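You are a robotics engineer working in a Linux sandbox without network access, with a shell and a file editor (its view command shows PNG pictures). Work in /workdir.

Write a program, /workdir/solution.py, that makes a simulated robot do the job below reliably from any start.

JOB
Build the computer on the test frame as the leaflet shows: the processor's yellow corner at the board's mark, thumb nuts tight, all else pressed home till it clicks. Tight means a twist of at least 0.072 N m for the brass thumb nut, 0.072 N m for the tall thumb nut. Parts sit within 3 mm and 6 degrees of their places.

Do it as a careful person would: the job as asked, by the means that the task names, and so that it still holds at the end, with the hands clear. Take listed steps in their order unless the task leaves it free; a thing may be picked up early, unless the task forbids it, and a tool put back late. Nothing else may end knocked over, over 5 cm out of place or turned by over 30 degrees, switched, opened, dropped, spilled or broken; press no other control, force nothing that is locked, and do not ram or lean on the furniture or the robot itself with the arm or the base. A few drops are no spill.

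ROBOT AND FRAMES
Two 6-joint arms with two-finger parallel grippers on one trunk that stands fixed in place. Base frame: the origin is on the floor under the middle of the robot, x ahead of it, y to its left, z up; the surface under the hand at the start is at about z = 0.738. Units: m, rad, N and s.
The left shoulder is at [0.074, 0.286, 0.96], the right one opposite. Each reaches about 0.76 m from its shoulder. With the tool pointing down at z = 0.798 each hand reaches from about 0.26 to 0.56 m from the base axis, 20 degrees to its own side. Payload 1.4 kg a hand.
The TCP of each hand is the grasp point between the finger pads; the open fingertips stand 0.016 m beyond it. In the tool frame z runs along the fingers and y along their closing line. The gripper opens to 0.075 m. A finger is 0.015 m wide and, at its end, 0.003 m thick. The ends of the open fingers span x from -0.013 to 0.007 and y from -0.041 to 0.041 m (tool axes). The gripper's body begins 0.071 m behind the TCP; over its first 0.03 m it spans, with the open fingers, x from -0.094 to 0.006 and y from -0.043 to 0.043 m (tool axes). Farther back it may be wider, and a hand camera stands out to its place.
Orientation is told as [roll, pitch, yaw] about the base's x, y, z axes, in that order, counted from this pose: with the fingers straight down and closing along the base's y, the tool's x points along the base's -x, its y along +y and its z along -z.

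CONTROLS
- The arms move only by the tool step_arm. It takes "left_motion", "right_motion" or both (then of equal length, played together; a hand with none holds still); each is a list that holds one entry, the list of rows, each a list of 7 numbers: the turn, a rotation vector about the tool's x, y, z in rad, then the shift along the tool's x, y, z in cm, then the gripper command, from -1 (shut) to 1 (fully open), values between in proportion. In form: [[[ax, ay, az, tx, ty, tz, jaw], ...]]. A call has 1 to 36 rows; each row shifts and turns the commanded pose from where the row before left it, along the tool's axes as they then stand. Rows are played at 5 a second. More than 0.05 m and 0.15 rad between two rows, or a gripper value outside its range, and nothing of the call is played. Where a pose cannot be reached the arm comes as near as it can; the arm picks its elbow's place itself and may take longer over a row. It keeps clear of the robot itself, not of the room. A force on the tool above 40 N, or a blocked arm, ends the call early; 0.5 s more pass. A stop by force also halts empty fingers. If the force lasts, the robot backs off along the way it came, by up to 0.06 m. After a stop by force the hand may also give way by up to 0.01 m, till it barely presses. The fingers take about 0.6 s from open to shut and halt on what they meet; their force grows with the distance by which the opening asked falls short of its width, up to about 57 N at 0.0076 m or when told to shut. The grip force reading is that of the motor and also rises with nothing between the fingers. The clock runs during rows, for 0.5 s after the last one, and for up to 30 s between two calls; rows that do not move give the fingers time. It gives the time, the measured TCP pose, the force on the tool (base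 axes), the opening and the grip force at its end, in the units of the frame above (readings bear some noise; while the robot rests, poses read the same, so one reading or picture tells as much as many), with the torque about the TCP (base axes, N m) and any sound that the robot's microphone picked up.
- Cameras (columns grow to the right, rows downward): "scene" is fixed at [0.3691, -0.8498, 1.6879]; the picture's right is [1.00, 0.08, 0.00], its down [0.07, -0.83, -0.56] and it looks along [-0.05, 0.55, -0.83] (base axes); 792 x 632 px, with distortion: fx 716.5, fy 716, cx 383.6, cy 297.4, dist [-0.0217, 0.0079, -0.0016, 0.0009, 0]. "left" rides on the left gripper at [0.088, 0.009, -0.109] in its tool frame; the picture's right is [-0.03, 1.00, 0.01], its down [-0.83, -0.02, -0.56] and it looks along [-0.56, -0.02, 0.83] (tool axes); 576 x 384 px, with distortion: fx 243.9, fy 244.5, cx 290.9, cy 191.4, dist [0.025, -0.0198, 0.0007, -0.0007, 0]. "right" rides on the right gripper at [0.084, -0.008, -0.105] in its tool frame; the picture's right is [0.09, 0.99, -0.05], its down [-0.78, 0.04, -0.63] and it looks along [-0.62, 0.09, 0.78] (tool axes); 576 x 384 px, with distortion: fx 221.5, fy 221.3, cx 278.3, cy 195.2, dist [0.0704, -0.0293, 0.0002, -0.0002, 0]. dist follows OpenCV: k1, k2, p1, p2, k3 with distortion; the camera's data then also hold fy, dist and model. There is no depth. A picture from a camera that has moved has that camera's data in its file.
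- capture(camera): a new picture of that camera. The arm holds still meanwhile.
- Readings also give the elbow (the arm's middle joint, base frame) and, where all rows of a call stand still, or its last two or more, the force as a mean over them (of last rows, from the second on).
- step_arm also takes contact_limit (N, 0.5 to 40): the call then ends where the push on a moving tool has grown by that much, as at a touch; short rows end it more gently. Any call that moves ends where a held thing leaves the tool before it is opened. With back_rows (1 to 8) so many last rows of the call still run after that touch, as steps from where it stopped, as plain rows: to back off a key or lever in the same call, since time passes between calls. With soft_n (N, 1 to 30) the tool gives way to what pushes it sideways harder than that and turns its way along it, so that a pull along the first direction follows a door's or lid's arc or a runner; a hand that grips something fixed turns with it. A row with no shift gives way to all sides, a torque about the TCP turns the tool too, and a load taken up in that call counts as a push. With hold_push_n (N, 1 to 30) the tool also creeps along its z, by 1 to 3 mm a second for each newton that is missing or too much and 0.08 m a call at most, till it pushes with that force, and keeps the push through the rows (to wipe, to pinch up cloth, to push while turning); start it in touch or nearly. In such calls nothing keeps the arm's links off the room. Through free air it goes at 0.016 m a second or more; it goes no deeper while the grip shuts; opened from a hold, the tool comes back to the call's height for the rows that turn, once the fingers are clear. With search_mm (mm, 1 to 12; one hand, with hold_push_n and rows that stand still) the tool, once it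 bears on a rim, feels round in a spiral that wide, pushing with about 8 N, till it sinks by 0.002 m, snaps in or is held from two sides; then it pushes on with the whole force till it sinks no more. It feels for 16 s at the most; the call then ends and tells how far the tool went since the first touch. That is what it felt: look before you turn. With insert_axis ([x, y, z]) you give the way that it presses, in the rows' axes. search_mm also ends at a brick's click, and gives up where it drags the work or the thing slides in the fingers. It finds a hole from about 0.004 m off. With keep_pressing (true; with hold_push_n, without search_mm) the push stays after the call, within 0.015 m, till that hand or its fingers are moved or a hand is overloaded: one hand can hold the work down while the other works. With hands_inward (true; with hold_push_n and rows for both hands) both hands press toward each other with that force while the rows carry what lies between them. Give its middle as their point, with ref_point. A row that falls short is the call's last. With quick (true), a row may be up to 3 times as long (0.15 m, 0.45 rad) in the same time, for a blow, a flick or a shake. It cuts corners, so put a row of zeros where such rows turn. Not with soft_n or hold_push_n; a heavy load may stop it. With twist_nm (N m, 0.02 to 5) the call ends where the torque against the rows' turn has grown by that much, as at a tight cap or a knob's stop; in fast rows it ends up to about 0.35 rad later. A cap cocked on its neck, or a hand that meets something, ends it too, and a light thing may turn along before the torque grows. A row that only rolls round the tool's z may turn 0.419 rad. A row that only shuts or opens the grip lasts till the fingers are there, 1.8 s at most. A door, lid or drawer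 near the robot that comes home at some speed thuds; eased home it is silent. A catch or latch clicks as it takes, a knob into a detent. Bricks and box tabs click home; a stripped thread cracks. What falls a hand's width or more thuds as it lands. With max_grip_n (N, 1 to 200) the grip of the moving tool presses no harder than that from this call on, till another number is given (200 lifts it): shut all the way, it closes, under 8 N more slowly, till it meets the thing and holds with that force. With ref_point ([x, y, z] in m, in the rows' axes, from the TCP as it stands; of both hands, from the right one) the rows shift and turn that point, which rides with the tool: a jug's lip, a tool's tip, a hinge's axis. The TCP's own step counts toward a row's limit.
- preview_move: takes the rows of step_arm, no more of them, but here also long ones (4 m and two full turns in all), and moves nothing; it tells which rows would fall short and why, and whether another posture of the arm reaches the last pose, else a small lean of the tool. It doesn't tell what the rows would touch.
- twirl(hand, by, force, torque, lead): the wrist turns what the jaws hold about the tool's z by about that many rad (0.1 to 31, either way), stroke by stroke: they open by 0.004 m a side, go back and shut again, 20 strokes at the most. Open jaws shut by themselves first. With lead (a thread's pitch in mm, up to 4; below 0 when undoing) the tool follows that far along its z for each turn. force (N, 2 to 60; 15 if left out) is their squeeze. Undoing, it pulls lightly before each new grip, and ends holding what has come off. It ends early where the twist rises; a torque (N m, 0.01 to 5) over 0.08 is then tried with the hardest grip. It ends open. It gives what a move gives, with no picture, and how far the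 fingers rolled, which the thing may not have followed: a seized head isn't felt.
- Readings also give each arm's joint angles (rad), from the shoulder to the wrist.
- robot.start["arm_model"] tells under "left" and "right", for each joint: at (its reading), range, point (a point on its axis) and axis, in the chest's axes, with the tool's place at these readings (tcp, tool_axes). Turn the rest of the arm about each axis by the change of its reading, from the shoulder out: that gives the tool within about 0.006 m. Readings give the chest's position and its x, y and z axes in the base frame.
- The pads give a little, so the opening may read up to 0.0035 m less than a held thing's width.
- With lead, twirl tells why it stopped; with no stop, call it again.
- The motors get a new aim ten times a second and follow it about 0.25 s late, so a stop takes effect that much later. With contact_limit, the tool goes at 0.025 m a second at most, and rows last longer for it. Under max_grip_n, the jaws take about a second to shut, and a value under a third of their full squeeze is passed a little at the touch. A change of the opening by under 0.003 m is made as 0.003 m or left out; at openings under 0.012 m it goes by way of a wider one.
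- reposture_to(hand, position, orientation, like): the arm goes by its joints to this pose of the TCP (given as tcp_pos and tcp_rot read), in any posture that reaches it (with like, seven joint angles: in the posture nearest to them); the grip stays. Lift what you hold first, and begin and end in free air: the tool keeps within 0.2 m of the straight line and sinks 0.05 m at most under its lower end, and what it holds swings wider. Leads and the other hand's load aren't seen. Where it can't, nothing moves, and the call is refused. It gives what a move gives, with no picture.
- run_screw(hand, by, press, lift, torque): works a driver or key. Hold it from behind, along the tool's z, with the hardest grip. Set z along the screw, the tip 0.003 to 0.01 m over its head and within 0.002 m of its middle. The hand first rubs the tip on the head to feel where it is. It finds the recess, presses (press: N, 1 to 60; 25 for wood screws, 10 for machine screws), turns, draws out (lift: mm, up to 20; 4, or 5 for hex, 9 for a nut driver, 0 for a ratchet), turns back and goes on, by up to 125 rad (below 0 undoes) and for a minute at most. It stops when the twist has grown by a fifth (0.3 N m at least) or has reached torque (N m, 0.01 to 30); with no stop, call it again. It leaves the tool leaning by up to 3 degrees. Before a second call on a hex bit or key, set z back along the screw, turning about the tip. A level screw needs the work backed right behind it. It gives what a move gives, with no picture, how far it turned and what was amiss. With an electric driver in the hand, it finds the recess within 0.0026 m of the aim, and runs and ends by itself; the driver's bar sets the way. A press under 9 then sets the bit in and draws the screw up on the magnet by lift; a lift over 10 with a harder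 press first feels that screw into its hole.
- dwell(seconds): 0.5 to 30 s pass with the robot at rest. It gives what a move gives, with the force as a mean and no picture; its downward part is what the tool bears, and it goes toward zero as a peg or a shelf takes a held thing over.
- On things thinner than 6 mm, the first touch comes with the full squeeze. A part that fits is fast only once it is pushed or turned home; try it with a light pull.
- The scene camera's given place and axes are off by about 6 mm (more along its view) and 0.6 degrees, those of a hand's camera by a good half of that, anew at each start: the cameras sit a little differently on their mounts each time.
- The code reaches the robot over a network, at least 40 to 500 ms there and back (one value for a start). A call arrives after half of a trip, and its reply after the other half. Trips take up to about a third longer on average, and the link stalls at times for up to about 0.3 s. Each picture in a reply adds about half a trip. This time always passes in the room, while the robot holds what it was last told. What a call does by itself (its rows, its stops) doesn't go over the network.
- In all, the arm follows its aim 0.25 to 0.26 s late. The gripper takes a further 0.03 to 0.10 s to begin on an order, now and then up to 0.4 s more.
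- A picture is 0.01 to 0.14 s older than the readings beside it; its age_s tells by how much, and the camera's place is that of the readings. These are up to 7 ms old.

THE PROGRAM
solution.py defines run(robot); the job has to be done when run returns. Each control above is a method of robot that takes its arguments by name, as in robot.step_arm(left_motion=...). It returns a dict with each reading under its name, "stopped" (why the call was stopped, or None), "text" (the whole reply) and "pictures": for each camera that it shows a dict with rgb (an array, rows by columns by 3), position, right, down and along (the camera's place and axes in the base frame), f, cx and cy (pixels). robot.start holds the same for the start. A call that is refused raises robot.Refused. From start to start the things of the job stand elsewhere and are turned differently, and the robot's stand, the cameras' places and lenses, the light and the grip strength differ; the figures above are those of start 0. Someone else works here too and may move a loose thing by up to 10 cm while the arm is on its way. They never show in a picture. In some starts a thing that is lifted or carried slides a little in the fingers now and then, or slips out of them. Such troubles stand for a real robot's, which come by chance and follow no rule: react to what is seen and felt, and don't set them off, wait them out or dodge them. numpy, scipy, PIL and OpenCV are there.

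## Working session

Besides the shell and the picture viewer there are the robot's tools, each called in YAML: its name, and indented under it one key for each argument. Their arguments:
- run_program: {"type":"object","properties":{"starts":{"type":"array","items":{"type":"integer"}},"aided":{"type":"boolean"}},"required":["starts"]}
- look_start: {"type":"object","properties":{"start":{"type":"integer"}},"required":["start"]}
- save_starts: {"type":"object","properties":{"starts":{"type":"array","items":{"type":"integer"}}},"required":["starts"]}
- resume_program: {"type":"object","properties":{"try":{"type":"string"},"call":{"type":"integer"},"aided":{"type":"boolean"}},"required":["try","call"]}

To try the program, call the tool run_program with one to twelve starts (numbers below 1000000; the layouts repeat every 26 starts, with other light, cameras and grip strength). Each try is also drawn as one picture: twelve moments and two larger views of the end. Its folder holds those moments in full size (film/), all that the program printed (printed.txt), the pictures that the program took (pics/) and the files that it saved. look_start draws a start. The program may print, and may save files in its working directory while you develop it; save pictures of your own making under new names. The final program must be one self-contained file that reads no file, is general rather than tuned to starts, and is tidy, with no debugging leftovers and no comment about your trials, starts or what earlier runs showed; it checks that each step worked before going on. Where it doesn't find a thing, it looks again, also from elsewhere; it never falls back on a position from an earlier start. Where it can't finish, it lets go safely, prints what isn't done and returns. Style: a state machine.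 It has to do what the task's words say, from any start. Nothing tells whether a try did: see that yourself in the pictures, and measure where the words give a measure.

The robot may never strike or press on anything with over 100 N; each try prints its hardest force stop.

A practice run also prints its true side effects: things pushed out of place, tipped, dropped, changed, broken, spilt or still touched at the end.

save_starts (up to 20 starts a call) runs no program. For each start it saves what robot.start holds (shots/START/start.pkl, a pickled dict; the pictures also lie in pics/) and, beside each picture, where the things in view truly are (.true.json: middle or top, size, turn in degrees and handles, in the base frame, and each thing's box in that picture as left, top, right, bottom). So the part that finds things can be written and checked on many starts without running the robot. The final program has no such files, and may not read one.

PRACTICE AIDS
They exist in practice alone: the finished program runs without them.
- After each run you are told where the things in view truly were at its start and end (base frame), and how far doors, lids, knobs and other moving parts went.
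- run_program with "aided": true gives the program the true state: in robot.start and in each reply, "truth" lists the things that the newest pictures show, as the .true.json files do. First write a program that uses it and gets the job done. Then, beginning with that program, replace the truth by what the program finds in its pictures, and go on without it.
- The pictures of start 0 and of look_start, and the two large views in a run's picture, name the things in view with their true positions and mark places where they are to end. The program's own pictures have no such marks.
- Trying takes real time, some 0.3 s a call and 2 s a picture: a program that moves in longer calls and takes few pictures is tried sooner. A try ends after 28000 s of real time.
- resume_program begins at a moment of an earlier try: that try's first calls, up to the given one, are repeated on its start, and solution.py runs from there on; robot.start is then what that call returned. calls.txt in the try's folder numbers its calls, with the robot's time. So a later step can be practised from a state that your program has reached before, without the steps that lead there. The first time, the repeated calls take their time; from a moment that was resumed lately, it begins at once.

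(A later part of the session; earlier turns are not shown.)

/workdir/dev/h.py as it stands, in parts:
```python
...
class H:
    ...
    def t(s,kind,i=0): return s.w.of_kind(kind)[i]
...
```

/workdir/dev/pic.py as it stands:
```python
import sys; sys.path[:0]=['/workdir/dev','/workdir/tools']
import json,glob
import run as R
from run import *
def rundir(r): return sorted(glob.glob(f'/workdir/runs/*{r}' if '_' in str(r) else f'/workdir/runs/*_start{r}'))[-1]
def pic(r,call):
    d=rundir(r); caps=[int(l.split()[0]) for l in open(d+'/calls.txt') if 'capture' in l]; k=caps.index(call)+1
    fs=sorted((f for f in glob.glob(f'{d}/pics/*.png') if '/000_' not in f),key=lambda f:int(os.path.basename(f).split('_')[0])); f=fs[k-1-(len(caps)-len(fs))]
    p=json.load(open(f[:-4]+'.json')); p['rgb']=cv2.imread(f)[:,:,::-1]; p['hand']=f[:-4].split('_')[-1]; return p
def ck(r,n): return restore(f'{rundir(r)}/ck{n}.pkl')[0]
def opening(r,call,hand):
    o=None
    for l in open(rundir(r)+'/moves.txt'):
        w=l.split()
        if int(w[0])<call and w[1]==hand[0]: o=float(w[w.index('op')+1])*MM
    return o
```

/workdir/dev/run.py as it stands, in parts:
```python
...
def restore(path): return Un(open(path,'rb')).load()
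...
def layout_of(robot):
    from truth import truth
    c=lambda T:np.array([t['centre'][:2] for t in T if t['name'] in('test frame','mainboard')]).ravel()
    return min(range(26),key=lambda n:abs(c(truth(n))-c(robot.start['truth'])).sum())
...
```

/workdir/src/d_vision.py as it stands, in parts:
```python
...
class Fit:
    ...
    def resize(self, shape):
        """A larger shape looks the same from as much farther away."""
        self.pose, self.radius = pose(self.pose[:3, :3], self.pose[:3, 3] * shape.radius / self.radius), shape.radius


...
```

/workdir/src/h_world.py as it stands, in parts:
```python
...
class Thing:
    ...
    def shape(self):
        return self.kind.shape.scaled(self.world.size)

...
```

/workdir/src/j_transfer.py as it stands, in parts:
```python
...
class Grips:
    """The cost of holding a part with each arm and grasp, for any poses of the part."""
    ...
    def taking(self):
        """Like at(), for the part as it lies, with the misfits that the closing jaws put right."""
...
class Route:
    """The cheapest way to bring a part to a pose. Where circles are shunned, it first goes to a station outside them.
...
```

run_program:
  starts: [285,264,280,289,265]
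  aided: true

```text
start 285: the program ran to its end; ended at 263 s after 103 calls; force stops 0; side effects: tc fan is still touched; picture: runs/051_start285/film.png
truly, at the start (base frame, m): test frame middle [0.565, 0.275, 0.766], turned 7.0 degrees; mainboard middle [0.584, 0.509, 0.764], turned 129.0 degrees; processor middle [0.343, -0.004, 0.762], turned -68.0 degrees; heat sink middle [0.603, -0.278, 0.766], turned -25.0 degrees; brass thumb nut middle [0.393, 0.379, 0.755], turned 166.0 degrees; brass thumb nut middle [0.431, 0.399, 0.755], turned -93.0 degrees; brass thumb nut middle [0.505, -0.109, 0.755], turned 107.0 degrees; brass thumb nut middle [0.404, 0.571, 0.755], turned -44.0 degrees; storage module middle [0.358, 0.278, 0.756], turned -21.0 degrees; tall thumb nut middle [0.363, -0.112, 0.755], turned 103.0 degrees; tall thumb nut middle [0.437, 0.504, 0.755], turned 42.0 degrees; cooling fan middle [0.757, -0.165, 0.756], turned 25.0 degrees; fan guard middle [0.439, -0.188, 0.753], turned -81.0 degrees; memory module middle [0.501, -0.002, 0.768], turned 103.0 degrees; memory module middle [0.555, 0.014, 0.768], turned -76.0 degrees; network card middle [0.644, 0.093, 0.753], turned 111.0 degrees
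truly, at the end (base frame, m): test frame middle [0.565, 0.275, 0.766], turned 7.0 degrees; mainboard middle [0.584, 0.509, 0.764], turned 129.0 degrees; processor middle [0.343, -0.004, 0.762], turned -68.0 degrees; heat sink middle [0.603, -0.278, 0.766], turned -25.0 degrees; brass thumb nut middle [0.393, 0.379, 0.755], turned 166.0 degrees; brass thumb nut middle [0.431, 0.399, 0.755], turned -93.0 degrees; brass thumb nut middle [0.505, -0.109, 0.755], turned 107.0 degrees; brass thumb nut middle [0.404, 0.571, 0.755], turned -44.0 degrees; storage module middle [0.358, 0.278, 0.756], turned -21.0 degrees; tall thumb nut middle [0.363, -0.112, 0.755], turned 103.0 degrees; tall thumb nut middle [0.437, 0.504, 0.755], turned 42.0 degrees; cooling fan middle [0.689, -0.188, 0.778], turned 24.0 degrees; fan guard middle [0.439, -0.188, 0.753], turned -81.0 degrees; memory module middle [0.501, -0.002, 0.768], turned 103.0 degrees; memory module middle [0.555, 0.014, 0.768], turned -76.0 degrees; network card middle [0.644, 0.093, 0.753], turned 111.0 degrees

start 264: the program ran to its end; ended at 2956 s after 1915 calls; force stops 0; side effects: none; picture: runs/051_start264/film.png
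truly, at the start (base frame, m): test frame middle [0.62, 0.019, 0.768], turned -28.0 degrees; mainboard middle [0.63, 0.268, 0.765], turned 14.0 degrees; processor middle [0.4, -0.057, 0.764], turned -122.0 degrees; heat sink middle [0.471, -0.167, 0.767], turned -157.0 degrees; brass thumb nut middle [0.35, -0.194, 0.756], turned 157.0 degrees; brass thumb nut middle [0.433, 0.188, 0.756], turned 75.0 degrees; brass thumb nut middle [0.473, 0.279, 0.756], turned 162.0 degrees; brass thumb nut middle [0.37, -0.128, 0.756], turned 46.0 degrees; storage module middle [0.374, -0.333, 0.757], turned 101.0 degrees; tall thumb nut middle [0.475, 0.4, 0.756], turned 83.0 degrees; tall thumb nut middle [0.473, 0.226, 0.756], turned -83.0 degrees; cooling fan middle [0.571, -0.473, 0.757], turned 16.0 degrees; fan guard middle [0.633, -0.356, 0.755], turned 81.0 degrees; memory module middle [0.601, -0.226, 0.769], turned 78.0 degrees; memory module middle [0.631, -0.232, 0.769], turned -102.0 degrees; network card middle [0.45, -0.294, 0.755], turned -55.0 degrees
truly, at the end (base frame, m): test frame middle [0.536, 0.061, 0.768], turned 20.0 degrees; mainboard middle [0.536, 0.061, 0.79], turned 20.0 degrees; heat sink middle [0.528, 0.07, 0.8], turned -161.0 degrees; brass thumb nut middle [0.633, 0.016, 0.786], turned 147.0 degrees; brass thumb nut middle [0.448, 0.085, 0.786], turned -152.0 degrees; brass thumb nut middle [0.581, 0.157, 0.786], turned 51.0 degrees; brass thumb nut middle [0.492, -0.035, 0.786], turned 113.0 degrees; storage module middle [0.592, 0.098, 0.784], turned -160.0 degrees; tall thumb nut middle [0.568, 0.085, 0.807], turned 53.0 degrees; tall thumb nut middle [0.487, 0.056, 0.807], turned 76.0 degrees; cooling fan middle [0.396, -0.175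, 0.757], turned 31.0 degrees; fan guard middle [0.633, -0.356, 0.755], turned 81.0 degrees; memory module middle [0.601, -0.226, 0.769], turned 78.0 degrees; memory module middle [0.631, -0.232, 0.769], turned -102.0 degrees; network card middle [0.45, -0.294, 0.755], turned -55.0 degrees; yellow boot stick middle [0.556, -0.265, 0.775], turned 78.0 degrees

start 280: the program ran to its end; ended at 187 s after 86 calls; force stops 0; side effects: tc fan is still touched; picture: runs/051_start280/film.png
truly, at the start (base frame, m): test frame middle [0.542, 0.063, 0.757], turned -71.0 degrees; mainboard middle [0.601, 0.475, 0.755], turned 53.0 degrees; processor middle [0.432, -0.152, 0.753], turned 75.0 degrees; heat sink middle [0.521, -0.136, 0.757], turned -81.0 degrees; brass thumb nut middle [0.586, -0.26, 0.746], turned -139.0 degrees; brass thumb nut middle [0.454, 0.283, 0.746], turned -147.0 degrees; brass thumb nut middle [0.517, 0.226, 0.746], turned 90.0 degrees; brass thumb nut middle [0.425, 0.311, 0.746], turned 20.0 degrees; storage module middle [0.468, 0.193, 0.747], turned -58.0 degrees; tall thumb nut middle [0.424, -0.051, 0.746], turned -86.0 degrees; tall thumb nut middle [0.414, -0.267, 0.746], turned -150.0 degrees; cooling fan middle [0.537, -0.331, 0.747], turned -151.0 degrees; fan guard middle [0.623, -0.36, 0.745], turned 61.0 degrees; memory module middle [0.654, -0.129, 0.759], turned 80.0 degrees; memory module middle [0.684, -0.134, 0.759], turned 80.0 degrees; network card middle [0.76, -0.178, 0.745], turned -45.0 degrees
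truly, at the end (base frame, m): test frame middle [0.542, 0.063, 0.757], turned -71.0 degrees; mainboard middle [0.601, 0.475, 0.755], turned 53.0 degrees; processor middle [0.432, -0.152, 0.753], turned 75.0 degrees; heat sink middle [0.521, -0.136, 0.757], turned -81.0 degrees; brass thumb nut middle [0.586, -0.26, 0.746], turned -139.0 degrees; brass thumb nut middle [0.454, 0.283, 0.746], turned -147.0 degrees; brass thumb nut middle [0.517, 0.226, 0.746], turned 90.0 degrees; brass thumb nut middle [0.425, 0.311, 0.746], turned 20.0 degrees; storage module middle [0.468, 0.193, 0.747], turned -58.0 degrees; tall thumb nut middle [0.424, -0.051, 0.746], turned -86.0 degrees; tall thumb nut middle [0.414, -0.267, 0.746], turned -150.0 degrees; cooling fan middle [0.534, -0.331, 0.774], turned -151.0 degrees; fan guard middle [0.623, -0.36, 0.745], turned 61.0 degrees; memory module middle [0.654, -0.129, 0.759], turned 80.0 degrees; memory module middle [0.684, -0.134, 0.759], turned 80.0 degrees; network card middle [0.76, -0.178, 0.745], turned -45.0 degrees

start 289: the program ran to its end; ended at 171 s after 74 calls; force stops 0; side effects: none; picture: runs/051_start289/film.png
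truly, at the start (base frame, m): test frame middle [0.502, 0.043, 0.754], turned 158.0 degrees; mainboard middle [0.642, 0.385, 0.752], turned -113.0 degrees; processor middle [0.353, -0.167, 0.749], turned 110.0 degrees; heat sink middle [0.764, -0.36, 0.754], turned -78.0 degrees; brass thumb nut middle [0.358, 0.151, 0.743], turned 48.0 degrees; brass thumb nut middle [0.32, 0.167, 0.743], turned 1.0 degrees; brass thumb nut middle [0.459, 0.271, 0.743], turned 85.0 degrees; brass thumb nut middle [0.45, 0.342, 0.743], turned 13.0 degrees; storage module middle [0.435, -0.187, 0.744], turned 176.0 degrees; tall thumb nut middle [0.554, -0.312, 0.743], turned -165.0 degrees; tall thumb nut middle [0.366, -0.342, 0.743], turned 61.0 degrees; cooling fan middle [0.511, -0.391, 0.744], turned 4.0 degrees; fan guard middle [0.41, -0.462, 0.742], turned 41.0 degrees; memory module middle [0.568, -0.198, 0.756], turned 82.0 degrees; memory module middle [0.6, -0.203, 0.756], turned 82.0 degrees; network card middle [0.358, -0.259, 0.742], turned 119.0 degrees
truly, at the end (base frame, m): test frame middle [0.502, 0.043, 0.754], turned 158.0 degrees; mainboard middle [0.642, 0.385, 0.752], turned -113.0 degrees; processor middle [0.353, -0.167, 0.749], turned 110.0 degrees; heat sink middle [0.764, -0.36, 0.754], turned -78.0 degrees; brass thumb nut middle [0.358, 0.151, 0.743], turned 48.0 degrees; brass thumb nut middle [0.32, 0.167, 0.743], turned 1.0 degrees; brass thumb nut middle [0.459, 0.271, 0.743], turned 85.0 degrees; brass thumb nut middle [0.45, 0.342, 0.743], turned 13.0 degrees; storage module middle [0.435, -0.187, 0.744], turned 176.0 degrees; tall thumb nut middle [0.554, -0.312, 0.743], turned -165.0 degrees; cooling fan middle [0.511, -0.391, 0.744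], turned 4.0 degrees; fan guard middle [0.41, -0.462, 0.742], turned 41.0 degrees; memory module middle [0.568, -0.198, 0.756], turned 82.0 degrees; memory module middle [0.6, -0.203, 0.756], turned 82.0 degrees; network card middle [0.358, -0.259, 0.742], turned 119.0 degrees; yellow boot stick middle [0.542, -0.218, 0.762], turned -107.0 degrees

start 265: the program ran to its end; ended at 246 s after 115 calls; force stops 0; side effects: none; picture: runs/051_start265/film.png
truly, at the start (base frame, m): test frame middle [0.476, -0.232, 0.749], turned -119.0 degrees; mainboard middle [0.616, -0.018, 0.747], turned -137.0 degrees; processor middle [0.231, -0.306, 0.745], turned -134.0 degrees; heat sink middle [0.333, -0.639, 0.749], turned 153.0 degrees; brass thumb nut middle [0.19, -0.366, 0.738], turned 71.0 degrees; brass thumb nut middle [0.448, 0.066, 0.738], turned 2.0 degrees; brass thumb nut middle [0.452, 0.132, 0.738], turned -129.0 degrees; brass thumb nut middle [0.619, 0.129, 0.738], turned 99.0 degrees; storage module middle [0.106, -0.472, 0.739], turned 75.0 degrees; tall thumb nut middle [0.274, -0.477, 0.738], turned 110.0 degrees; tall thumb nut middle [0.394, 0.037, 0.738], turned -141.0 degrees; cooling fan middle [0.324, -0.155, 0.739], turned 18.0 degrees; fan guard middle [0.296, -0.411, 0.737], turned 156.0 degrees; memory module middle [0.397, -0.446, 0.751], turned 65.0 degrees; memory module middle [0.425, -0.459, 0.751], turned 65.0 degrees; network card middle [0.523, -0.517, 0.736], turned -57.0 degrees
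truly, at the end (base frame, m): test frame middle [0.476, -0.232, 0.749], turned -119.0 degrees; mainboard middle [0.476, -0.232, 0.771], turned -119.0 degrees; processor middle [0.231, -0.306, 0.745], turned -134.0 degrees; heat sink middle [0.333, -0.639, 0.749], turned 153.0 degrees; brass thumb nut middle [0.19, -0.366, 0.738], turned 71.0 degrees; brass thumb nut middle [0.448, 0.066, 0.738], turned 2.0 degrees; brass thumb nut middle [0.452, 0.132, 0.738], turned -129.0 degrees; brass thumb nut middle [0.619, 0.129, 0.738], turned 99.0 degrees; tall thumb nut middle [0.274, -0.477, 0.738], turned 110.0 degrees; tall thumb nut middle [0.394, 0.037, 0.738], turned -141.0 degrees; cooling fan middle [0.324, -0.155, 0.739], turned 18.0 degrees; fan guard middle [0.296, -0.411, 0.737], turned 156.0 degrees; memory module middle [0.397, -0.446, 0.751], turned 65.0 degrees; memory module middle [0.425, -0.459, 0.751], turned 65.0 degrees; yellow boot stick middle [0.348, -0.456, 0.756], turned -108.0 degrees; slotted stand middle [0.392, -0.444, 0.738], turned -115.0 degrees
```

```bash
cd /workdir && python tools/brief.py 285 264 289 265; tail -n 2520 runs/051_start289/printed.txt | grep -v '^$' | tail -4
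```

```text
051_start285
t0 : SURV@2 {scale 0.944 missing ['memory module']} {drag [-73.6 -14.4] -10.0 0.0 40.0 25.2}
t179 coolin: DRAG@71 {down [2.5 0.8 1.8] [-6.7, 0.1, 5.9]} {drawn [-75.5 -12.3 -0.7] [8.6, 1.5, 1.2]} FIND@82 {found [ 679. -188. 765.] up [0. 0. 1.] w0.47 cinf} TAKE@87 3.2 R45[0,0,8]= hcinf {END @103 t262 real294}
051_start264
t0 : SURV@2 {scale 0.958 missing ['memory module']}
t155 mainbo: TAKE@70 2.7 L50[0,74,21]= hcinf INSE@86 pk(0.8) CHEC@97 s(0°,1.1,0.6)
t205 brass : FIND@98 {found [ 374. -132. 757.] up [ 1. -0. -0.] w0.60 c372} TAKE@102 3.5 R-45[0,0,14]= hc422 INSE@119 pk(10.6,10.5) {witness 4.8} pk(7x:10,10.3,10.5,10.2,4.6) CHEC@159 s(2°,1.2,4.6) TIGH@160 {stroke right 30.0 120.0} <stopped in row 2 (right hand): the held thing left the tool;> {tighten: the right arm was stopped: stopped in row 2 (right hand): the} RECO@304 CHEC@310 s(0°,0.6,1.4) TIGH@311 {stroke right 30.0 120.0} {twist 7.7 0.211} CHEC@340 s(1°,0.2,0.8) FIND@341 {found [439. 183. 758.] up [ 1. -0. 0.] w0.62 c398} TAKE@345 2.6 L55[0,0,14]= hc629 INSE@364 pk(3.8) CHEC@375 s(1°,0.6,3.5) TIGH@376 {stroke left 35.0 100.0} <stopped in row 9 (left hand): the held thing left the tool; > {tighten: the left arm was stopped: stopped in row 9 (left hand): the h} RECO@521 CHEC@527 s(1°,0.4,1.3) TIGH@528 {stroke left 35.0 110.0} {twist 7.5 0.144} CHEC@560 s(0°,0.0,0.3) FIND@561 {found [ 354. -199. 758.] up [ 1. 0. -0.] w0.60 c406} {slide L 60.0 21.5 [-19.1 -25.3 -16.4] 5.4 2.8 1.1}
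t947 mainbo: SLID@565
t973 brass : FIND@583 {found [ 354. -200. 758.] up [ 1. -0. -0.] w0.50 c283} TAKE@588 5.2 R90[0,0,14]_R55[0,0,14]= hc479 SET_@599 TAKE@609 2.2 R55[0,0,14]= hc479 INSE@621 pk(4.4) CHEC@633 s(0°,1.0,3.9) TIGH@634 {stroke right 45.0 100.0} <stopped in row 9 (right hand): the held thing left the tool;> {tighten: the right arm was stopped: stopped in row 9 (right hand): the} RECO@777 CHEC@783 s(0°,0.1,0.0) TIGH@784 {stroke right 40.0 100.0} {twist 7.8 0.250} CHEC@815 s(0°,0.6,0.6) FIND@816 {found [481. 275. 757.] up [ 1. 0. -0.] w0.53 c318} {slide L 50.0 21.5 [36. -9.5 10.5] 10.8 7.5 1.0}
t1354 mainbo: SLID@821
t1389 brass : FIND@841 {found [480. 274. 757.] up [ 1. -0. 0.] w0.56 c321} {slide L 40.0 21.5 [ 4.4 7.5 -7.1] inf 7.5 0.7}
t1397 mainbo: SLID@845
t1429 brass : FIND@863 {found [480. 274. 757.] up [ 1. -0. 0.] w0.54 c334} {slide L 40.0 21.5 [ 32.4 -50.1 19.6] 7.6 4.2 0.7}
t1436 mainbo: SLID@867
t1474 brass : FIND@885 {found [481. 274. 757.] up [ 1. -0. -0.] w0.55 c344} TAKE@889 5.2 L90[0,0,14]_L55[0,0,14]= hc475 SET_@904 TAKE@915 2.3 L55[0,0,14]= hc475 INSE@929 pk(3.8) CHEC@939 s(1°,1.1,3.7) TIGH@940 {stroke left 30.0 110.0} {twist 7.0 0.082} {twist 7.6 0.199} CHEC@1105 s(0°,0.5,0.3)
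t1804 proces: TAKE@1106 1.6 L30[0,0,1]= hc745 INSE@1122 pk(0.3) CHEC@1132 s(1°,0.1,0.4)
t1842 storag: TAKE@1133 5.6 R0[0,0,10]_L40[0,0,10]= hcinf SET_@1147 TAKE@1158 3.4 L40[0,0,10]= hcinf INSE@1178 pk(1.2) <snap> F20.0 CHEC@1197
t1922 heat s: TAKE@1197 1.5 R40[0,0,22]= hcinf INSE@1208 pk(12.2,11.9) {witness 2.9} pk(12.2,0) CHEC@1234 s(0°,1.7,0.3)
t1976 tall t: FIND@1235 {found [479. 220. 758.] up [ 1. -0. 0.] w0.72 c657} TAKE@1241 2.0 L-45[0,0,30]= hc657 INSE@1252 pk(7.3,2.1) CHEC@1266 s(1°,0.4,5.8) s(0°,0.2,3.4) TIGH@1269 {stroke left 20.0 140.0} {twist 7.4 0.181} CHEC@1382 s(0°,0.1,-0.3) FIND@1383 {found [483. 394. 758.] up [ 1. -0. 0.] w0.69 c552} TAKE@1387 2.6 L55[0,0,30]= hc552 INSE@1405 pk(9.9,9.8) {witness 4.8} pk(9.8,9.6,9.6,2.7) CHEC@1436 s(3°,1.2,2.7) TIGH@1437 {stroke left 40.0 110.0} {twist 7.0 0.102} {twist 7.6 0.244} CHEC@1596 s(0°,0.2,0.1)
t2567 coolin: TAKE@1597 8.9 R-15[0,0,8]_L35[0,0,8]=~7 hcinf SET_@1616 TAKE@1627 5.5 R0[0,0,8]_L35[0,0,8]= hcinf SET_@1638 TAKE@1647 5.1 R0[0,0,8]_L35[0,0,8]= hcinf SET_@1659 TAKE@1669 5.1 R0[0,0,8]_L35[0,0,8]= hcinf SET_@1680 TAKE@1689 5.5 R0[0,0,8]_L35[0,0,8]= hcinf SET_@1704 TAKE@1713 4.6 R0[0,0,8]_L35[0,0,8]= hcinf SET_@1726 TAKE@1735 5.0 R0[0,0,8]_L35[0,0,8]= hcinf SET_@1746 TAKE@1755 5.2 R0[0,0,8]_L35[0,0,8]= hcinf SET_@1768 TAKE@1779 5.0 R0[0,0,8]_L35[0,0,8]= hcinf SET_@1793 TAKE@1803 5.0 R0[0,0,8]_L35[0,0,8]= hcinf SET_@1815 TAKE@1825 5.2 R0[0,0,8]_L35[0,0,8]= hcinf SET_@1836 TAKE@1847 5.2 R0[0,0,8]_L35[0,0,8]= hcinf SET_@1858 TAKE@1867 5.3 R0[0,0,8]_L35[0,0,8]= hcinf SET_@1879 TAKE@1889 5.1 R0[0,0,8]_L35[0,0,8]= hcinf SET_@1904 {END @1915 t2956 real3421}
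051_start289
t0 : SURV@2 {scale 0.944 missing []} {plan: no way brings the cooling fan to its seat}
t143 coolin: RECO@70 {END @74 t171 real231}
051_start265
t0 : SURV@2 {scale 0.940 missing ['storage module']}
t154 mainbo: TAKE@71 6.5 R40[30,74,21]= hcinf INSE@87 pk(1.6) CHEC@98 s(0°,0.4,0.5)
t205 brass : FIND@99 {found [ 188. -365. 737.] up [1. 0. 0.] w0.60 c234} {plan: no way brings the brass thumb nut to its seat} RECO@103 FIND@107 {found [ 188. -365. 737.] up [ 1. 0. -0.] w0.62 c220} {plan: no way brings the brass thumb nut to its seat} RECO@111 {END @115 t246 real281}
plan: no way brings the cooling fan to its seat
@70 t143 real218 RECOVER cooling fan 
     #74 r heat  q66 s16
END @74 t171 real231 
```

```bash
cd /workdir && sed -i "s/for t in T if t\['name'\] in('test frame','mainboard')/for t in T if t['name']=='test frame'/" dev/run.py && cat > /tmp/t.py <<'EOF'
import sys; sys.path[:0]=['/workdir/dev']
from run import *
b,s=restore('/workdir/runs/051_start264/ck1659.pkl'); print(s,b.leg.station.round(3)); S=b.leg.station
G=Grips(b.world,b.thing); c=G.at(S)[0]; print(c.min(1))
b,s=restore('/workdir/runs/051_start264/ck1669.pkl'); w=b.world; t=b.thing; print(t.T.round(3))
G=Grips(w,t); print(G.at(t.T)[0].min(1),G.taking()[0].min(1))
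r=Route(w,t,b.seat.T); k=np.argsort(r.ending[0])[:8]; print([(round(G.grasps[i].lean/DEG),round(G.grasps[i].point[0]*1e3),r.ending[0,i].round(1),r.taking[0,i].round(1),G.at(S)[0][0,i].round(1)) for i in k])
EOF
python /tmp/t.py | sed 's/np.float64//g'
```

```text
State.SET_DOWN [[ 0.866 -0.5    0.     0.4  ]
 [ 0.5    0.866  0.    -0.18 ]
 [ 0.     0.     1.     0.751]
 [ 0.     0.     0.     1.   ]]
[1.3305 0.    ]
[[ 0.87  -0.492 -0.011  0.399]
 [ 0.492  0.871 -0.007 -0.181]
 [ 0.013  0.     1.     0.75 ]
 [ 0.     0.     0.     1.   ]]
[   inf 0.6886] [   inf 0.6886]
[(35, 0, (0.6), (inf), (1.3)), (35, 0, (0.6), (inf), (1.3)), (30, 0, (0.6), (inf), (2.1)), (30, 0, (0.6), (inf), (2.1)), (40, 0, (0.7), (inf), (1.5)), (40, 0, (0.7), (inf), (1.5)), (45, 0, (1.1), (inf), (1.6)), (45, 0, (1.1), (inf), (1.6))]
```

```bash
cd /workdir && ls runs/051_start265 | head -20 | tr '\n' ' '; ls runs/051_start265/pics | head -50 | tr '\n' ' '; ls shots/5/pics; cat tools/raw.py | head -12
```

```text
calls.txt ck.txt ck103.pkl ck107.pkl ck111.pkl ck115.pkl ck2.pkl ck71.pkl ck87.pkl ck98.pkl ck99.pkl film film.png moves.txt o073.jpg o075.jpg o078.jpg o085.jpg o087.jpg o089.jpg 000_left.json 000_left.png 000_right.json 000_right.png 000_scene.json 000_scene.png 001_left.json 001_left.png 002_right.json 002_right.png 007_left.json 007_left.png 009_left.json 009_left.png 012_left.json 012_left.png 014_left.json 014_left.png 017_left.json 017_left.png 019_left.json 019_left.png 022_left.json 022_left.png 024_left.json 024_left.png 027_left.json 027_left.png 029_left.json 029_left.png 032_left.json 032_left.png 034_left.json 034_left.png 037_left.json 037_left.png 039_left.json 039_left.png 042_left.json 042_left.png 046_right.json 046_right.png 048_right.json 048_right.png 050_right.json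 050_right.png 053_right.json 053_right.png 056_right.json 056_right.png 000_left.json
000_left.png
000_left.true.json
000_right.json
000_right.png
000_right.true.json
000_scene.json
000_scene.png
000_scene.true.json
"""raw.py cols scale run:call[:x,y,half] ... (x,y,half in overlay pixels) -> v/a.png"""
import sys; sys.path[:0]=['/workdir/dev']
from pic import *
c,s=int(sys.argv[1]),float(sys.argv[2]); ims=[]
for a in sys.argv[3:]:
    r,n,*k=a.split(':'); im=cv2.resize(View(pic(r,int(n)),1,None).rgb[:,:,::-1].clip(0,255),None,fx=2,fy=2,interpolation=cv2.INTER_CUBIC); im=(255*(im.clip(0,255)/255)**.75).astype(np.uint8)
    if k: x,y,h=map(int,k[0].split(',')); im=cv2.getRectSubPix(im,(3*h,2*h),(x,y))
    im=cv2.resize(im,(int(576*s),int(384*s)),interpolation=cv2.INTER_AREA if im.shape[1]>576*s else cv2.INTER_CUBIC); cv2.putText(im,f'{r}:{n}',(4,14),0,.5,(0,255,255),1); ims.append(im)
while len(ims)%c: ims.append(ims[0]*0)
cv2.imwrite('/workdir/v/a.png',np.vstack([np.hstack(ims[i:i+c]) for i in range(0,len(ims),c)]))
```

```bash
cd /workdir && python tools/raw.py 2 0.9 051_start265:46 051_start265:48 051_start265:100 051_start265:103; python - <<'EOF'
import cv2,numpy as np
a=cv2.imread('/workdir/v/a.png'); s=cv2.imread('/workdir/runs/051_start265/pics/000_scene.png'); s=cv2.resize(s,None,fx=a.shape[0]/s.shape[0]*.7,fy=a.shape[0]/s.shape[0]*.7); s=np.pad(s,((0,a.shape[0]-s.shape[0]),(0,0),(0,0)))
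cv2.imwrite('/workdir/v/a.png',np.hstack([a,s]))
EOF
ls runs/051_start265/pics | tail -22 | grep png | tr '\n' ' '
```

```text
107_right.png 109_right.png 112_right.png 116_right.png 120_right.png 123_right.png 125_right.png 130_right.png 132_right.png 135_right.png 139_right.png Traceback (most recent call last):
  File "/workdir/tools/raw.py", line 6, in <module>
    r,n,*k=a.split(':'); im=cv2.resize(View(pic(r,int(n)),1,None).rgb[:,:,::-1].clip(0,255),None,fx=2,fy=2,interpolation=cv2.INTER_CUBIC); im=(255*(im.clip(0,255)/255)**.75).astype(np.uint8)
                                            ~~~^^^^^^^^^^
  File "/workdir/dev/pic.py", line 7, in pic
    d=rundir(r); caps=[int(l.split()[0]) for l in open(d+'/calls.txt') if 'capture' in l]; k=caps.index(call)+1
                                                                                             ~~~~~~~~~~^^^^^^
ValueError: 46 is not in list
```

```bash
cd /workdir && grep capture runs/051_start265/calls.txt | sed -n 18,20p; C=$(grep capture runs/051_start265/calls.txt | sed -n 18,19p | cut -d' ' -f1); python tools/raw.py 2 0.8 $(for c in $C 101 103; do echo 051_start265:$c; done); python - <<'EOF'
import cv2,numpy as np
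a=cv2.imread('/workdir/v/a.png'); s=cv2.imread('/workdir/runs/051_start265/pics/000_scene.png'); s=cv2.resize(s,None,fx=a.shape[0]/s.shape[0]*.8,fy=a.shape[0]/s.shape[0]*.8); s=np.pad(s,((0,a.shape[0]-s.shape[0]),(0,0),(0,0)))
cv2.imwrite('/workdir/v/a.png',np.hstack([a,s]))
EOF
```

```text
37 65.5 s capture
39 67.9 s capture
41 70.4 s capture
```

View /workdir/v/a.png

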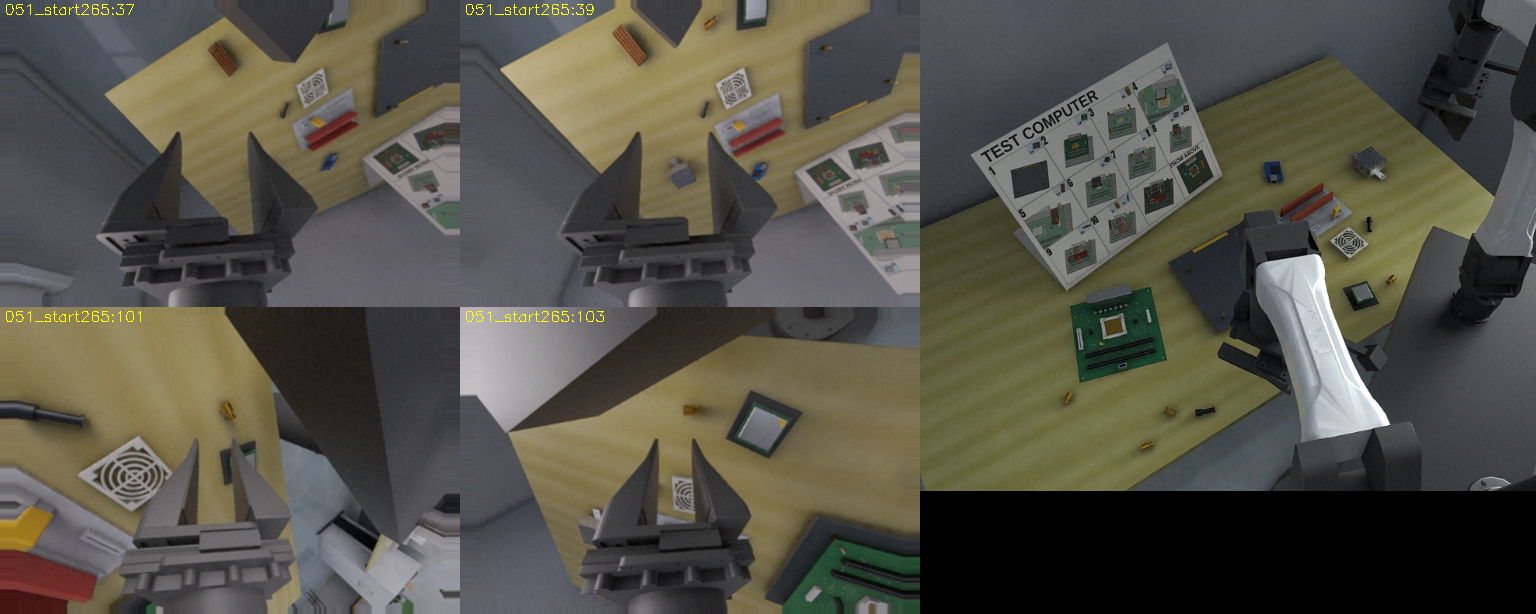

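```bash
cd /workdir && wc -l src/* && cat src/m_machine.py
```

```text
   106 src/a_geometry.py
   133 src/b_solids.py
   225 src/c_parts.py
   358 src/d_vision.py
     9 src/doc.txt
    63 src/e_kinematics.py
   118 src/f_estimate.py
   240 src/g_arm.py
   188 src/h_world.py
   172 src/i_motion.py
   303 src/j_transfer.py
   155 src/k_finding.py
   555 src/l_handling.py
   335 src/m_machine.py
  2960 total


# ---------------------------------------------------------------------------------------------
# The job, as a state machine
# ---------------------------------------------------------------------------------------------

# The leaflet's steps: the part, what it goes on, and where (mm at full size).
STEPS = [(BOARD, FRAME, (0, 0, 25.2)),
         *[(BRASS_NUT, FRAME, (x, y, 26.8)) for x, y in STUDS],
         (PROCESSOR, BOARD, (-5, 12, 4.5)),
         (STORAGE, BOARD, (68.5, 16, 1.8)),
         (SINK, BOARD, (-5, 12, 8.9)),
         *[(TALL_NUT, BOARD, (x, y, 15.4)) for x, y in POSTS],
         (FAN, SINK, (0, 0, 30.3)),
         (GUARD, FAN, (0, 0, 8.6)),
         (MEMORY, BOARD, (0, -36, 2.6)),
         (MEMORY, BOARD, (0, -60, 2.6)),
         (STICK, BOARD, (0, -78, 2.5)),
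         (CARD, BOARD, (-73, 2, 1.8))]

# Hand poses for the first look round: bearing outward from the shoulder, distance, lean, side tilt and roll.
SURVEY = [(80, 0.24, -10, 0, 20), (55, 0.24, -10, 0, 0), (38, 0.40, 8, 0, -20), (20, 0.28, -8, 0, -100), (15, 0.32, -8, -12, -30),
          (15, 0.25, 12, 0, 0), (10, 0.40, 12, 10, 20), (15, 0.41, 12, 0, 100), (-20, 0.28, -8, 0, 100), (-20, 0.25, -10, 12, 25),
          (-15, 0.32, 12, 0, -100), (-15, 0.41, 0, 0, -100), (-15, 0.40, 10, -10, -20), (-42, 0.40, 8, 0, 15), (-45, 0.33, -5, 0, 0)]
PATIENCE = 12  # setbacks in one step, after which the job is given up


def look_over_table(world, swerve):
    """Pictures of the whole table. swerve (degrees) varies the places from which they are taken."""
    views = []
    for arm in world.arms:
        park(world, world.other(arm))
        arm.jaws, outward = 0.06, np.sign(SHOULDER[arm.hand][1])
        for bearing, distance, lean, side, roll in SURVEY:
            T = (shift(SHOULDER[arm.hand]) @ turn(2, outward * (bearing + swerve / 3) * DEG) @ shift((distance, 0, -0.01))
                 @ turn(1, -lean * DEG) @ turn(0, side * DEG) @ turn(2, np.clip(roll + swerve, -100, 100) * DEG) @ DOWN)
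            if Clutter.around(world, arm).gap(T, load_balls(world, arm)) > 0.02:
                travel(world, arm, T)
                views.append(world.look(arm))
    return views


class State(enum.Enum):
    SURVEY = "survey"
    CHOOSE = "choose"
    FIND = "find"
    PLAN = "plan"
    SLIDE = "slide"
    DRAG = "drag"
    TAKE = "take"
    SET_DOWN = "set_down"
    HAND_OVER = "hand_over"
    INSERT = "insert"
    CHECK = "check"
    PRESS = "press"
    TIGHTEN = "tighten"
    RECOVER = "recover"
    TIDY = "tidy"
    FINISH = "finish"
    DONE = "done"


class Builder:
    """Each state is a method that does its work and returns the next state."""

    def __init__(self, robot):
        self.robot, self.world = robot, World(robot, KIT)
        self.seats = [Seat(self.world, *step) for step in STEPS]
        self.tray, self.stick = self.world.of_kind(TRAY, STICK)
        self.seat, self.thing, self.leg, self.arm, self.surveys = self.seats[0], None, None, None, 0

    def step(self, state):
        if self.seat.setbacks > PATIENCE:
            state = State.FINISH
        try:
            return getattr(self, state.value)()
        except Moved as change:
            print(f"{state.value}: {change}")
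            self.seat.setbacks += 0.3
            return State.CHOOSE if state is State.SLIDE or self.seat.part else State.PLAN
        except (Setback, self.robot.Refused) as setback:
            print(f"{state.value}: {setback}")
            self.seat.setbacks += 1
            if state in (State.SLIDE, State.TAKE, State.HAND_OVER, State.INSERT):
                self.thing.failures[self.leg.arm.hand, self.leg.grasp] += 1
            if state is State.INSERT and clicked(self.arm):
                self.seat.part = self.thing
            return State.RECOVER

    def survey(self):
        """Look over the whole table for all that is missing."""
        world, again = self.world, self.surveys > 0
        views = look_over_table(world, 35 * np.sin(2 * self.surveys))
        self.surveys += 1
        for view in views:
            world.see_fingers(view)
        discover(world, views, world.of_kind(FRAME, BOARD, GUARD, CARD, FAN, STORAGE, SINK), again)
        discover(world, views, [self.tray])
        world.chart = Chart(world, views)
        close = look_round(world, self.tray.middle, 0.19, 3) if self.tray.found and not again else []
        for kind in (MEMORY, STICK):
            discover(world, close or views, world.of_kind(kind), again)
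        for kinds in ([PROCESSOR], NUTS):
            discover(world, views, world.of_kind(*kinds), again)
        world.chart = Chart(world, views + close)
        return State.CHOOSE

    def choose(self):
        """Take up the next step, with the handiest part that is free for it. The stick stands so loosely on the
        slotted stand that it is set aside before anything else is pulled out of the stand."""
        def unhandiness(thing):
            if not thing.found:
                return 10 + (thing.hint is None) - 20 * (thing.kind is MEMORY and thing.hint is not None)
            return -30 if isinstance(thing.parent, Arm) else norm(thing.middle - seat.T[:3, 3] * (thing.kind in NUTS))

        if self.seats[-1].done:
            return State.TIDY
        if self.seat.done:
            first, *later = [seat for seat in self.seats if not seat.done]
            alike = [seat for seat in later if seat.kind is first.kind and seat.kind in NUTS and seat.base.found]
            self.seat = min([first, *alike], key=lambda seat: remoteness(seat.T)) if alike else first
        seat = self.seat
        if not seat.base.found:
            self.thing = seat.marks()[0]
            return State.FIND
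        if seat.part:
            self.thing = seat.part
            return State.CHECK
        free = [thing for thing in self.world.of_kind(seat.kind) if all(other.part is not thing for other in self.seats)]
        for thing in free if seat.kind in (MEMORY, STICK) and self.tray.found and not seat.setbacks else ():
            thing.hint = self.tray.T if thing.hint is None else thing.hint
        self.thing = min(free, key=unhandiness)
        if self.thing.parent is self.stick.parent is self.tray or isinstance(self.stick.parent, Arm):
            self.thing = self.stick
        if self.thing.parent is self.world.table and seat.kind in NUTS:
            self.thing.lose()
        return State.PLAN if self.thing.found else State.FIND

    def find(self):
        """Look closely round the place where a part was last seen, for all that is missing there."""
        world, thing, views = self.world, self.thing, []
        for distance in (0.16, 0.23) if thing.hint is not None else ():
            place = np.r_[apply(thing.hint, thing.shape.middle[None])[0, :2], world.level + 0.015]
            views += look_round(world, place, distance + thing.shape.radius, 2, views)
            lost = [one for one in world.things if not one.parent and one.hint is not None and norm(one.hint[:2, 3] - place[:2]) < 0.12]
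            for kind in dict.fromkeys(one.kind for one in lost):
                discover(world, views, [one for one in lost if one.kind is kind], strayed=True)
            if thing.found:
                return State.PLAN if thing.kind in NUTS else State.CHOOSE
        self.seat.setbacks, thing.hint = self.seat.setbacks + 3, None
        return State.SURVEY

    def plan(self):
        """Choose hands and grasps for the part, or else bring the part, what carries it or its seat within reach."""
        world, thing, tray, work = self.world, self.thing, self.tray, self.seat.marks()[0]
        seat = next(seat for seat in [self.seat, *self.seats] if seat.kind is thing.kind)
        for one in [work, *thing.chain()] if not isinstance(thing.parent, Arm) else ():
            make_sure_of(world, one)
        level_roll(thing)
        seat.way = UPRIGHT
        shunned = [(tray.middle + 0.08 * inward(arm, tray.T), 0.15) for arm in world.arms if seat is not self.seat and tray.found]
        route = Route(world, thing, seat.T, shunned)
        self.leg = route.first_leg()
        if isinstance(thing.parent, Arm):
            if self.leg:
                return self.onward()
            discard(world, thing)
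            raise Setback(f"no way leads on with the {thing.kind.name} as it sat in the fingers")
        awkward = not self.leg or thing.kind is MEMORY and route.taking.min() > 2.2
        if awkward and thing.parent is tray and self.can_slide(tray, [(rider, rider.T) for rider in tray.riders()], 4):
            return State.SLIDE
        if thing.kind in NUTS and remoteness(seat.T) > 0.585 and self.can_slide(work, [(thing, seat.T)]):
            return State.SLIDE
        remote = route.taking.min() > (4.5 + 2 * thing.kind.weight if self.leg else 2.5) and remoteness(thing.T) > 0.56
        if remote and thing.parent is world.table and not (thing.kind.perch and self.leg):
            self.leg = dragging(world, thing) or self.leg
        if self.leg:
            return State.TAKE if self.leg.grasp else State.DRAG
        if any(self.can_slide(work, [(thing, seat.T)], leeway) for leeway in (0.75, 4)):
            return State.SLIDE
        self.seat.setbacks += 3
        raise Setback(f"no way brings the {thing.kind.name} to its seat")

    def can_slide(self, carrier, *aims):
        """Make it the next move to slide a thing, if that helps and can be done."""
        leg = sliding(self.world, carrier, *aims)
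        if leg:
            self.thing, self.leg = carrier, leg
        return bool(leg)

    def onward(self):
        if self.leg.station is not None:
            return State.SET_DOWN
        return State.HAND_OVER if self.leg.taker else State.INSERT

    def slide(self):
        slide(self.world, self.thing, self.leg)
        self.seat.setbacks += 0.5
        return State.CHOOSE

    def drag(self):
        drag(self.world, self.thing, self.leg)
        self.seat.setbacks += 0.5
        return State.FIND

    def take(self):
        take(self.world, self.thing, self.leg)
        return self.onward()

    def set_down(self):
        set_down(self.world, self.thing, self.leg.station)
        self.seat.setbacks += 0.5
        return State.PLAN if self.thing.kind is self.seat.kind else State.CHOOSE

    def hand_over(self):
        hand_over(self.world, self.thing, self.leg)
        self.seat.setbacks += 0.5
        return State.PLAN

    def insert(self):
        world, thing, seat = self.world, self.thing, self.seat
        self.arm, seat.way, seat.presses, seat.wound, seat.tight = self.leg.arm, self.leg.way, 0, 0.0, False
        for arm in world.arms:
            arm.heard = ""
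        insert(world, thing, seat)
        seat.part = thing
        let_go(world, thing, seat.base)
        return State.CHECK

    def check(self):
        """A part is home when it has clicked or, if it has no catch, is seen to lie flush. A nut is home on two of
        three signs: it bears the twist, it lies flush, it has been given far more turns than its thread has."""
        def within(height):
            return sits(self.world, self.thing, seat, self.arm, height)

        seat, kind = self.seat, self.seat.kind
        flush, entered, overwound = 1.1 * MM + 0.15 * kind.mouth, 0.6 * kind.mouth, seat.wound > MOST_TURNS
        if kind.clicks:
            if any(map(clicked, self.world.arms)):
                return self.complete()
            if seat.presses < 3 and within(entered + 1.5 * MM):
                return State.PRESS
        elif kind in NUTS:
            if seat.tight and overwound or (seat.tight or overwound) and within(flush):
                return self.complete()
            if seat.tight or not overwound and within(entered):
                return State.TIGHTEN
        elif within(flush):
            return self.complete()
        seat.part = None
        raise Setback(f"the {kind.name} does not sit on its seat")

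    def complete(self):
        """From now on the part moves with what it sits on; but the frame is located by the board, which hides it."""
        thing, seat = self.thing, self.seat
        tilt = 0.6 if thing.kind in (BOARD, SINK) else 0.25
        thing.attach(seat.base, seat.placed(), spread((0.05, 0.05, 0.4), (tilt, tilt, 0.3)), seated=True)
        if thing.kind is BOARD:
            thing.attach(self.world.table)
            seat.base.attach(thing, seated=True)
            thing.home = thing.T if seat.base.home is None else seat.base.home @ inverse(seat.base.pose.T)
        seat.done = True
        return State.CHOOSE

    def press(self):
        self.seat.presses += 1
        self.arm = press_home(self.world, self.thing)
        return State.CHECK

    def tighten(self):
        world, thing, seat = self.world, self.thing, self.seat
        stroke = stroke_for(world, thing, seat)
        if not stroke and self.can_slide(seat.marks()[0], [(thing, seat.T)], 4):
            return State.SLIDE
        if not stroke:
            raise Setback(f"no hand can turn the {thing.kind.name}")
        trace('stroke', stroke[0].hand, stroke[1].lean / DEG, np.ptp(stroke[2]) / DEG)  #DBG
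        self.arm = stroke[0]
        seat.tight = tighten(world, thing, seat, *stroke)
        return State.CHECK

    def recover(self):
        """Get the hands clear, and see what has become of the work and of the part."""
        world, thing, work = self.world, self.thing, self.seat.marks()[0]
        if thing and thing is self.seat.part and isinstance(thing.parent, Arm):
            let_go(world, thing, self.seat.base)
        for arm in sorted(world.arms, key=lambda arm: bool(world.held_by(arm))):
            withdraw(world, arm)
        if not thing:
            return State.SURVEY
        if work.found and not shows(world, work, 0.26):
            work.lose()
        if isinstance(thing.parent, Arm):
            thing.pose.loosen(thing.freedom())
            if not (work.found and holding(thing.parent, thing) and inspect(world, thing.parent, thing)):
                discard(world, thing)
        elif thing is not work and thing is not self.seat.part:
            if thing.kind in (TRAY, MEMORY, STICK) and self.tray.found and not shows(world, self.tray, 0.22):
                self.tray.lose()
            if thing.found and thing is not self.tray:
                thing.lose()
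            if work.found and not thing.found:
                return State.FIND
        return State.CHOOSE

    def tidy(self):
        """Slide back what has been moved from its place."""
        for thing in (self.tray, self.seat.marks()[0]):
            if thing.home is not None and not thing.found:
                self.thing = thing
                return State.FIND
            if thing.home is not None and self.can_slide(thing):
                return State.SLIDE
        return State.FINISH

    def finish(self):
        """Lay down whatever is held, take the hands away, and say what is left undone."""
        world = self.world
        for arm in world.arms:
            try:
                withdraw(world, arm)
                if world.held_by(arm):
                    discard(world, world.held_by(arm))
                park(world, arm)
            except (Setback, self.robot.Refused) as setback:
                print(f"finish: {setback}")
        undone = [seat.kind.name for seat in self.seats if not seat.done]
        print("Not fitted: " + ", ".join(undone) if undone else "All parts are fitted.")
        return State.DONE


def run(robot):
    builder, state = Builder(robot), State.SURVEY
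    while state is not State.DONE:
        state = builder.step(state)
```

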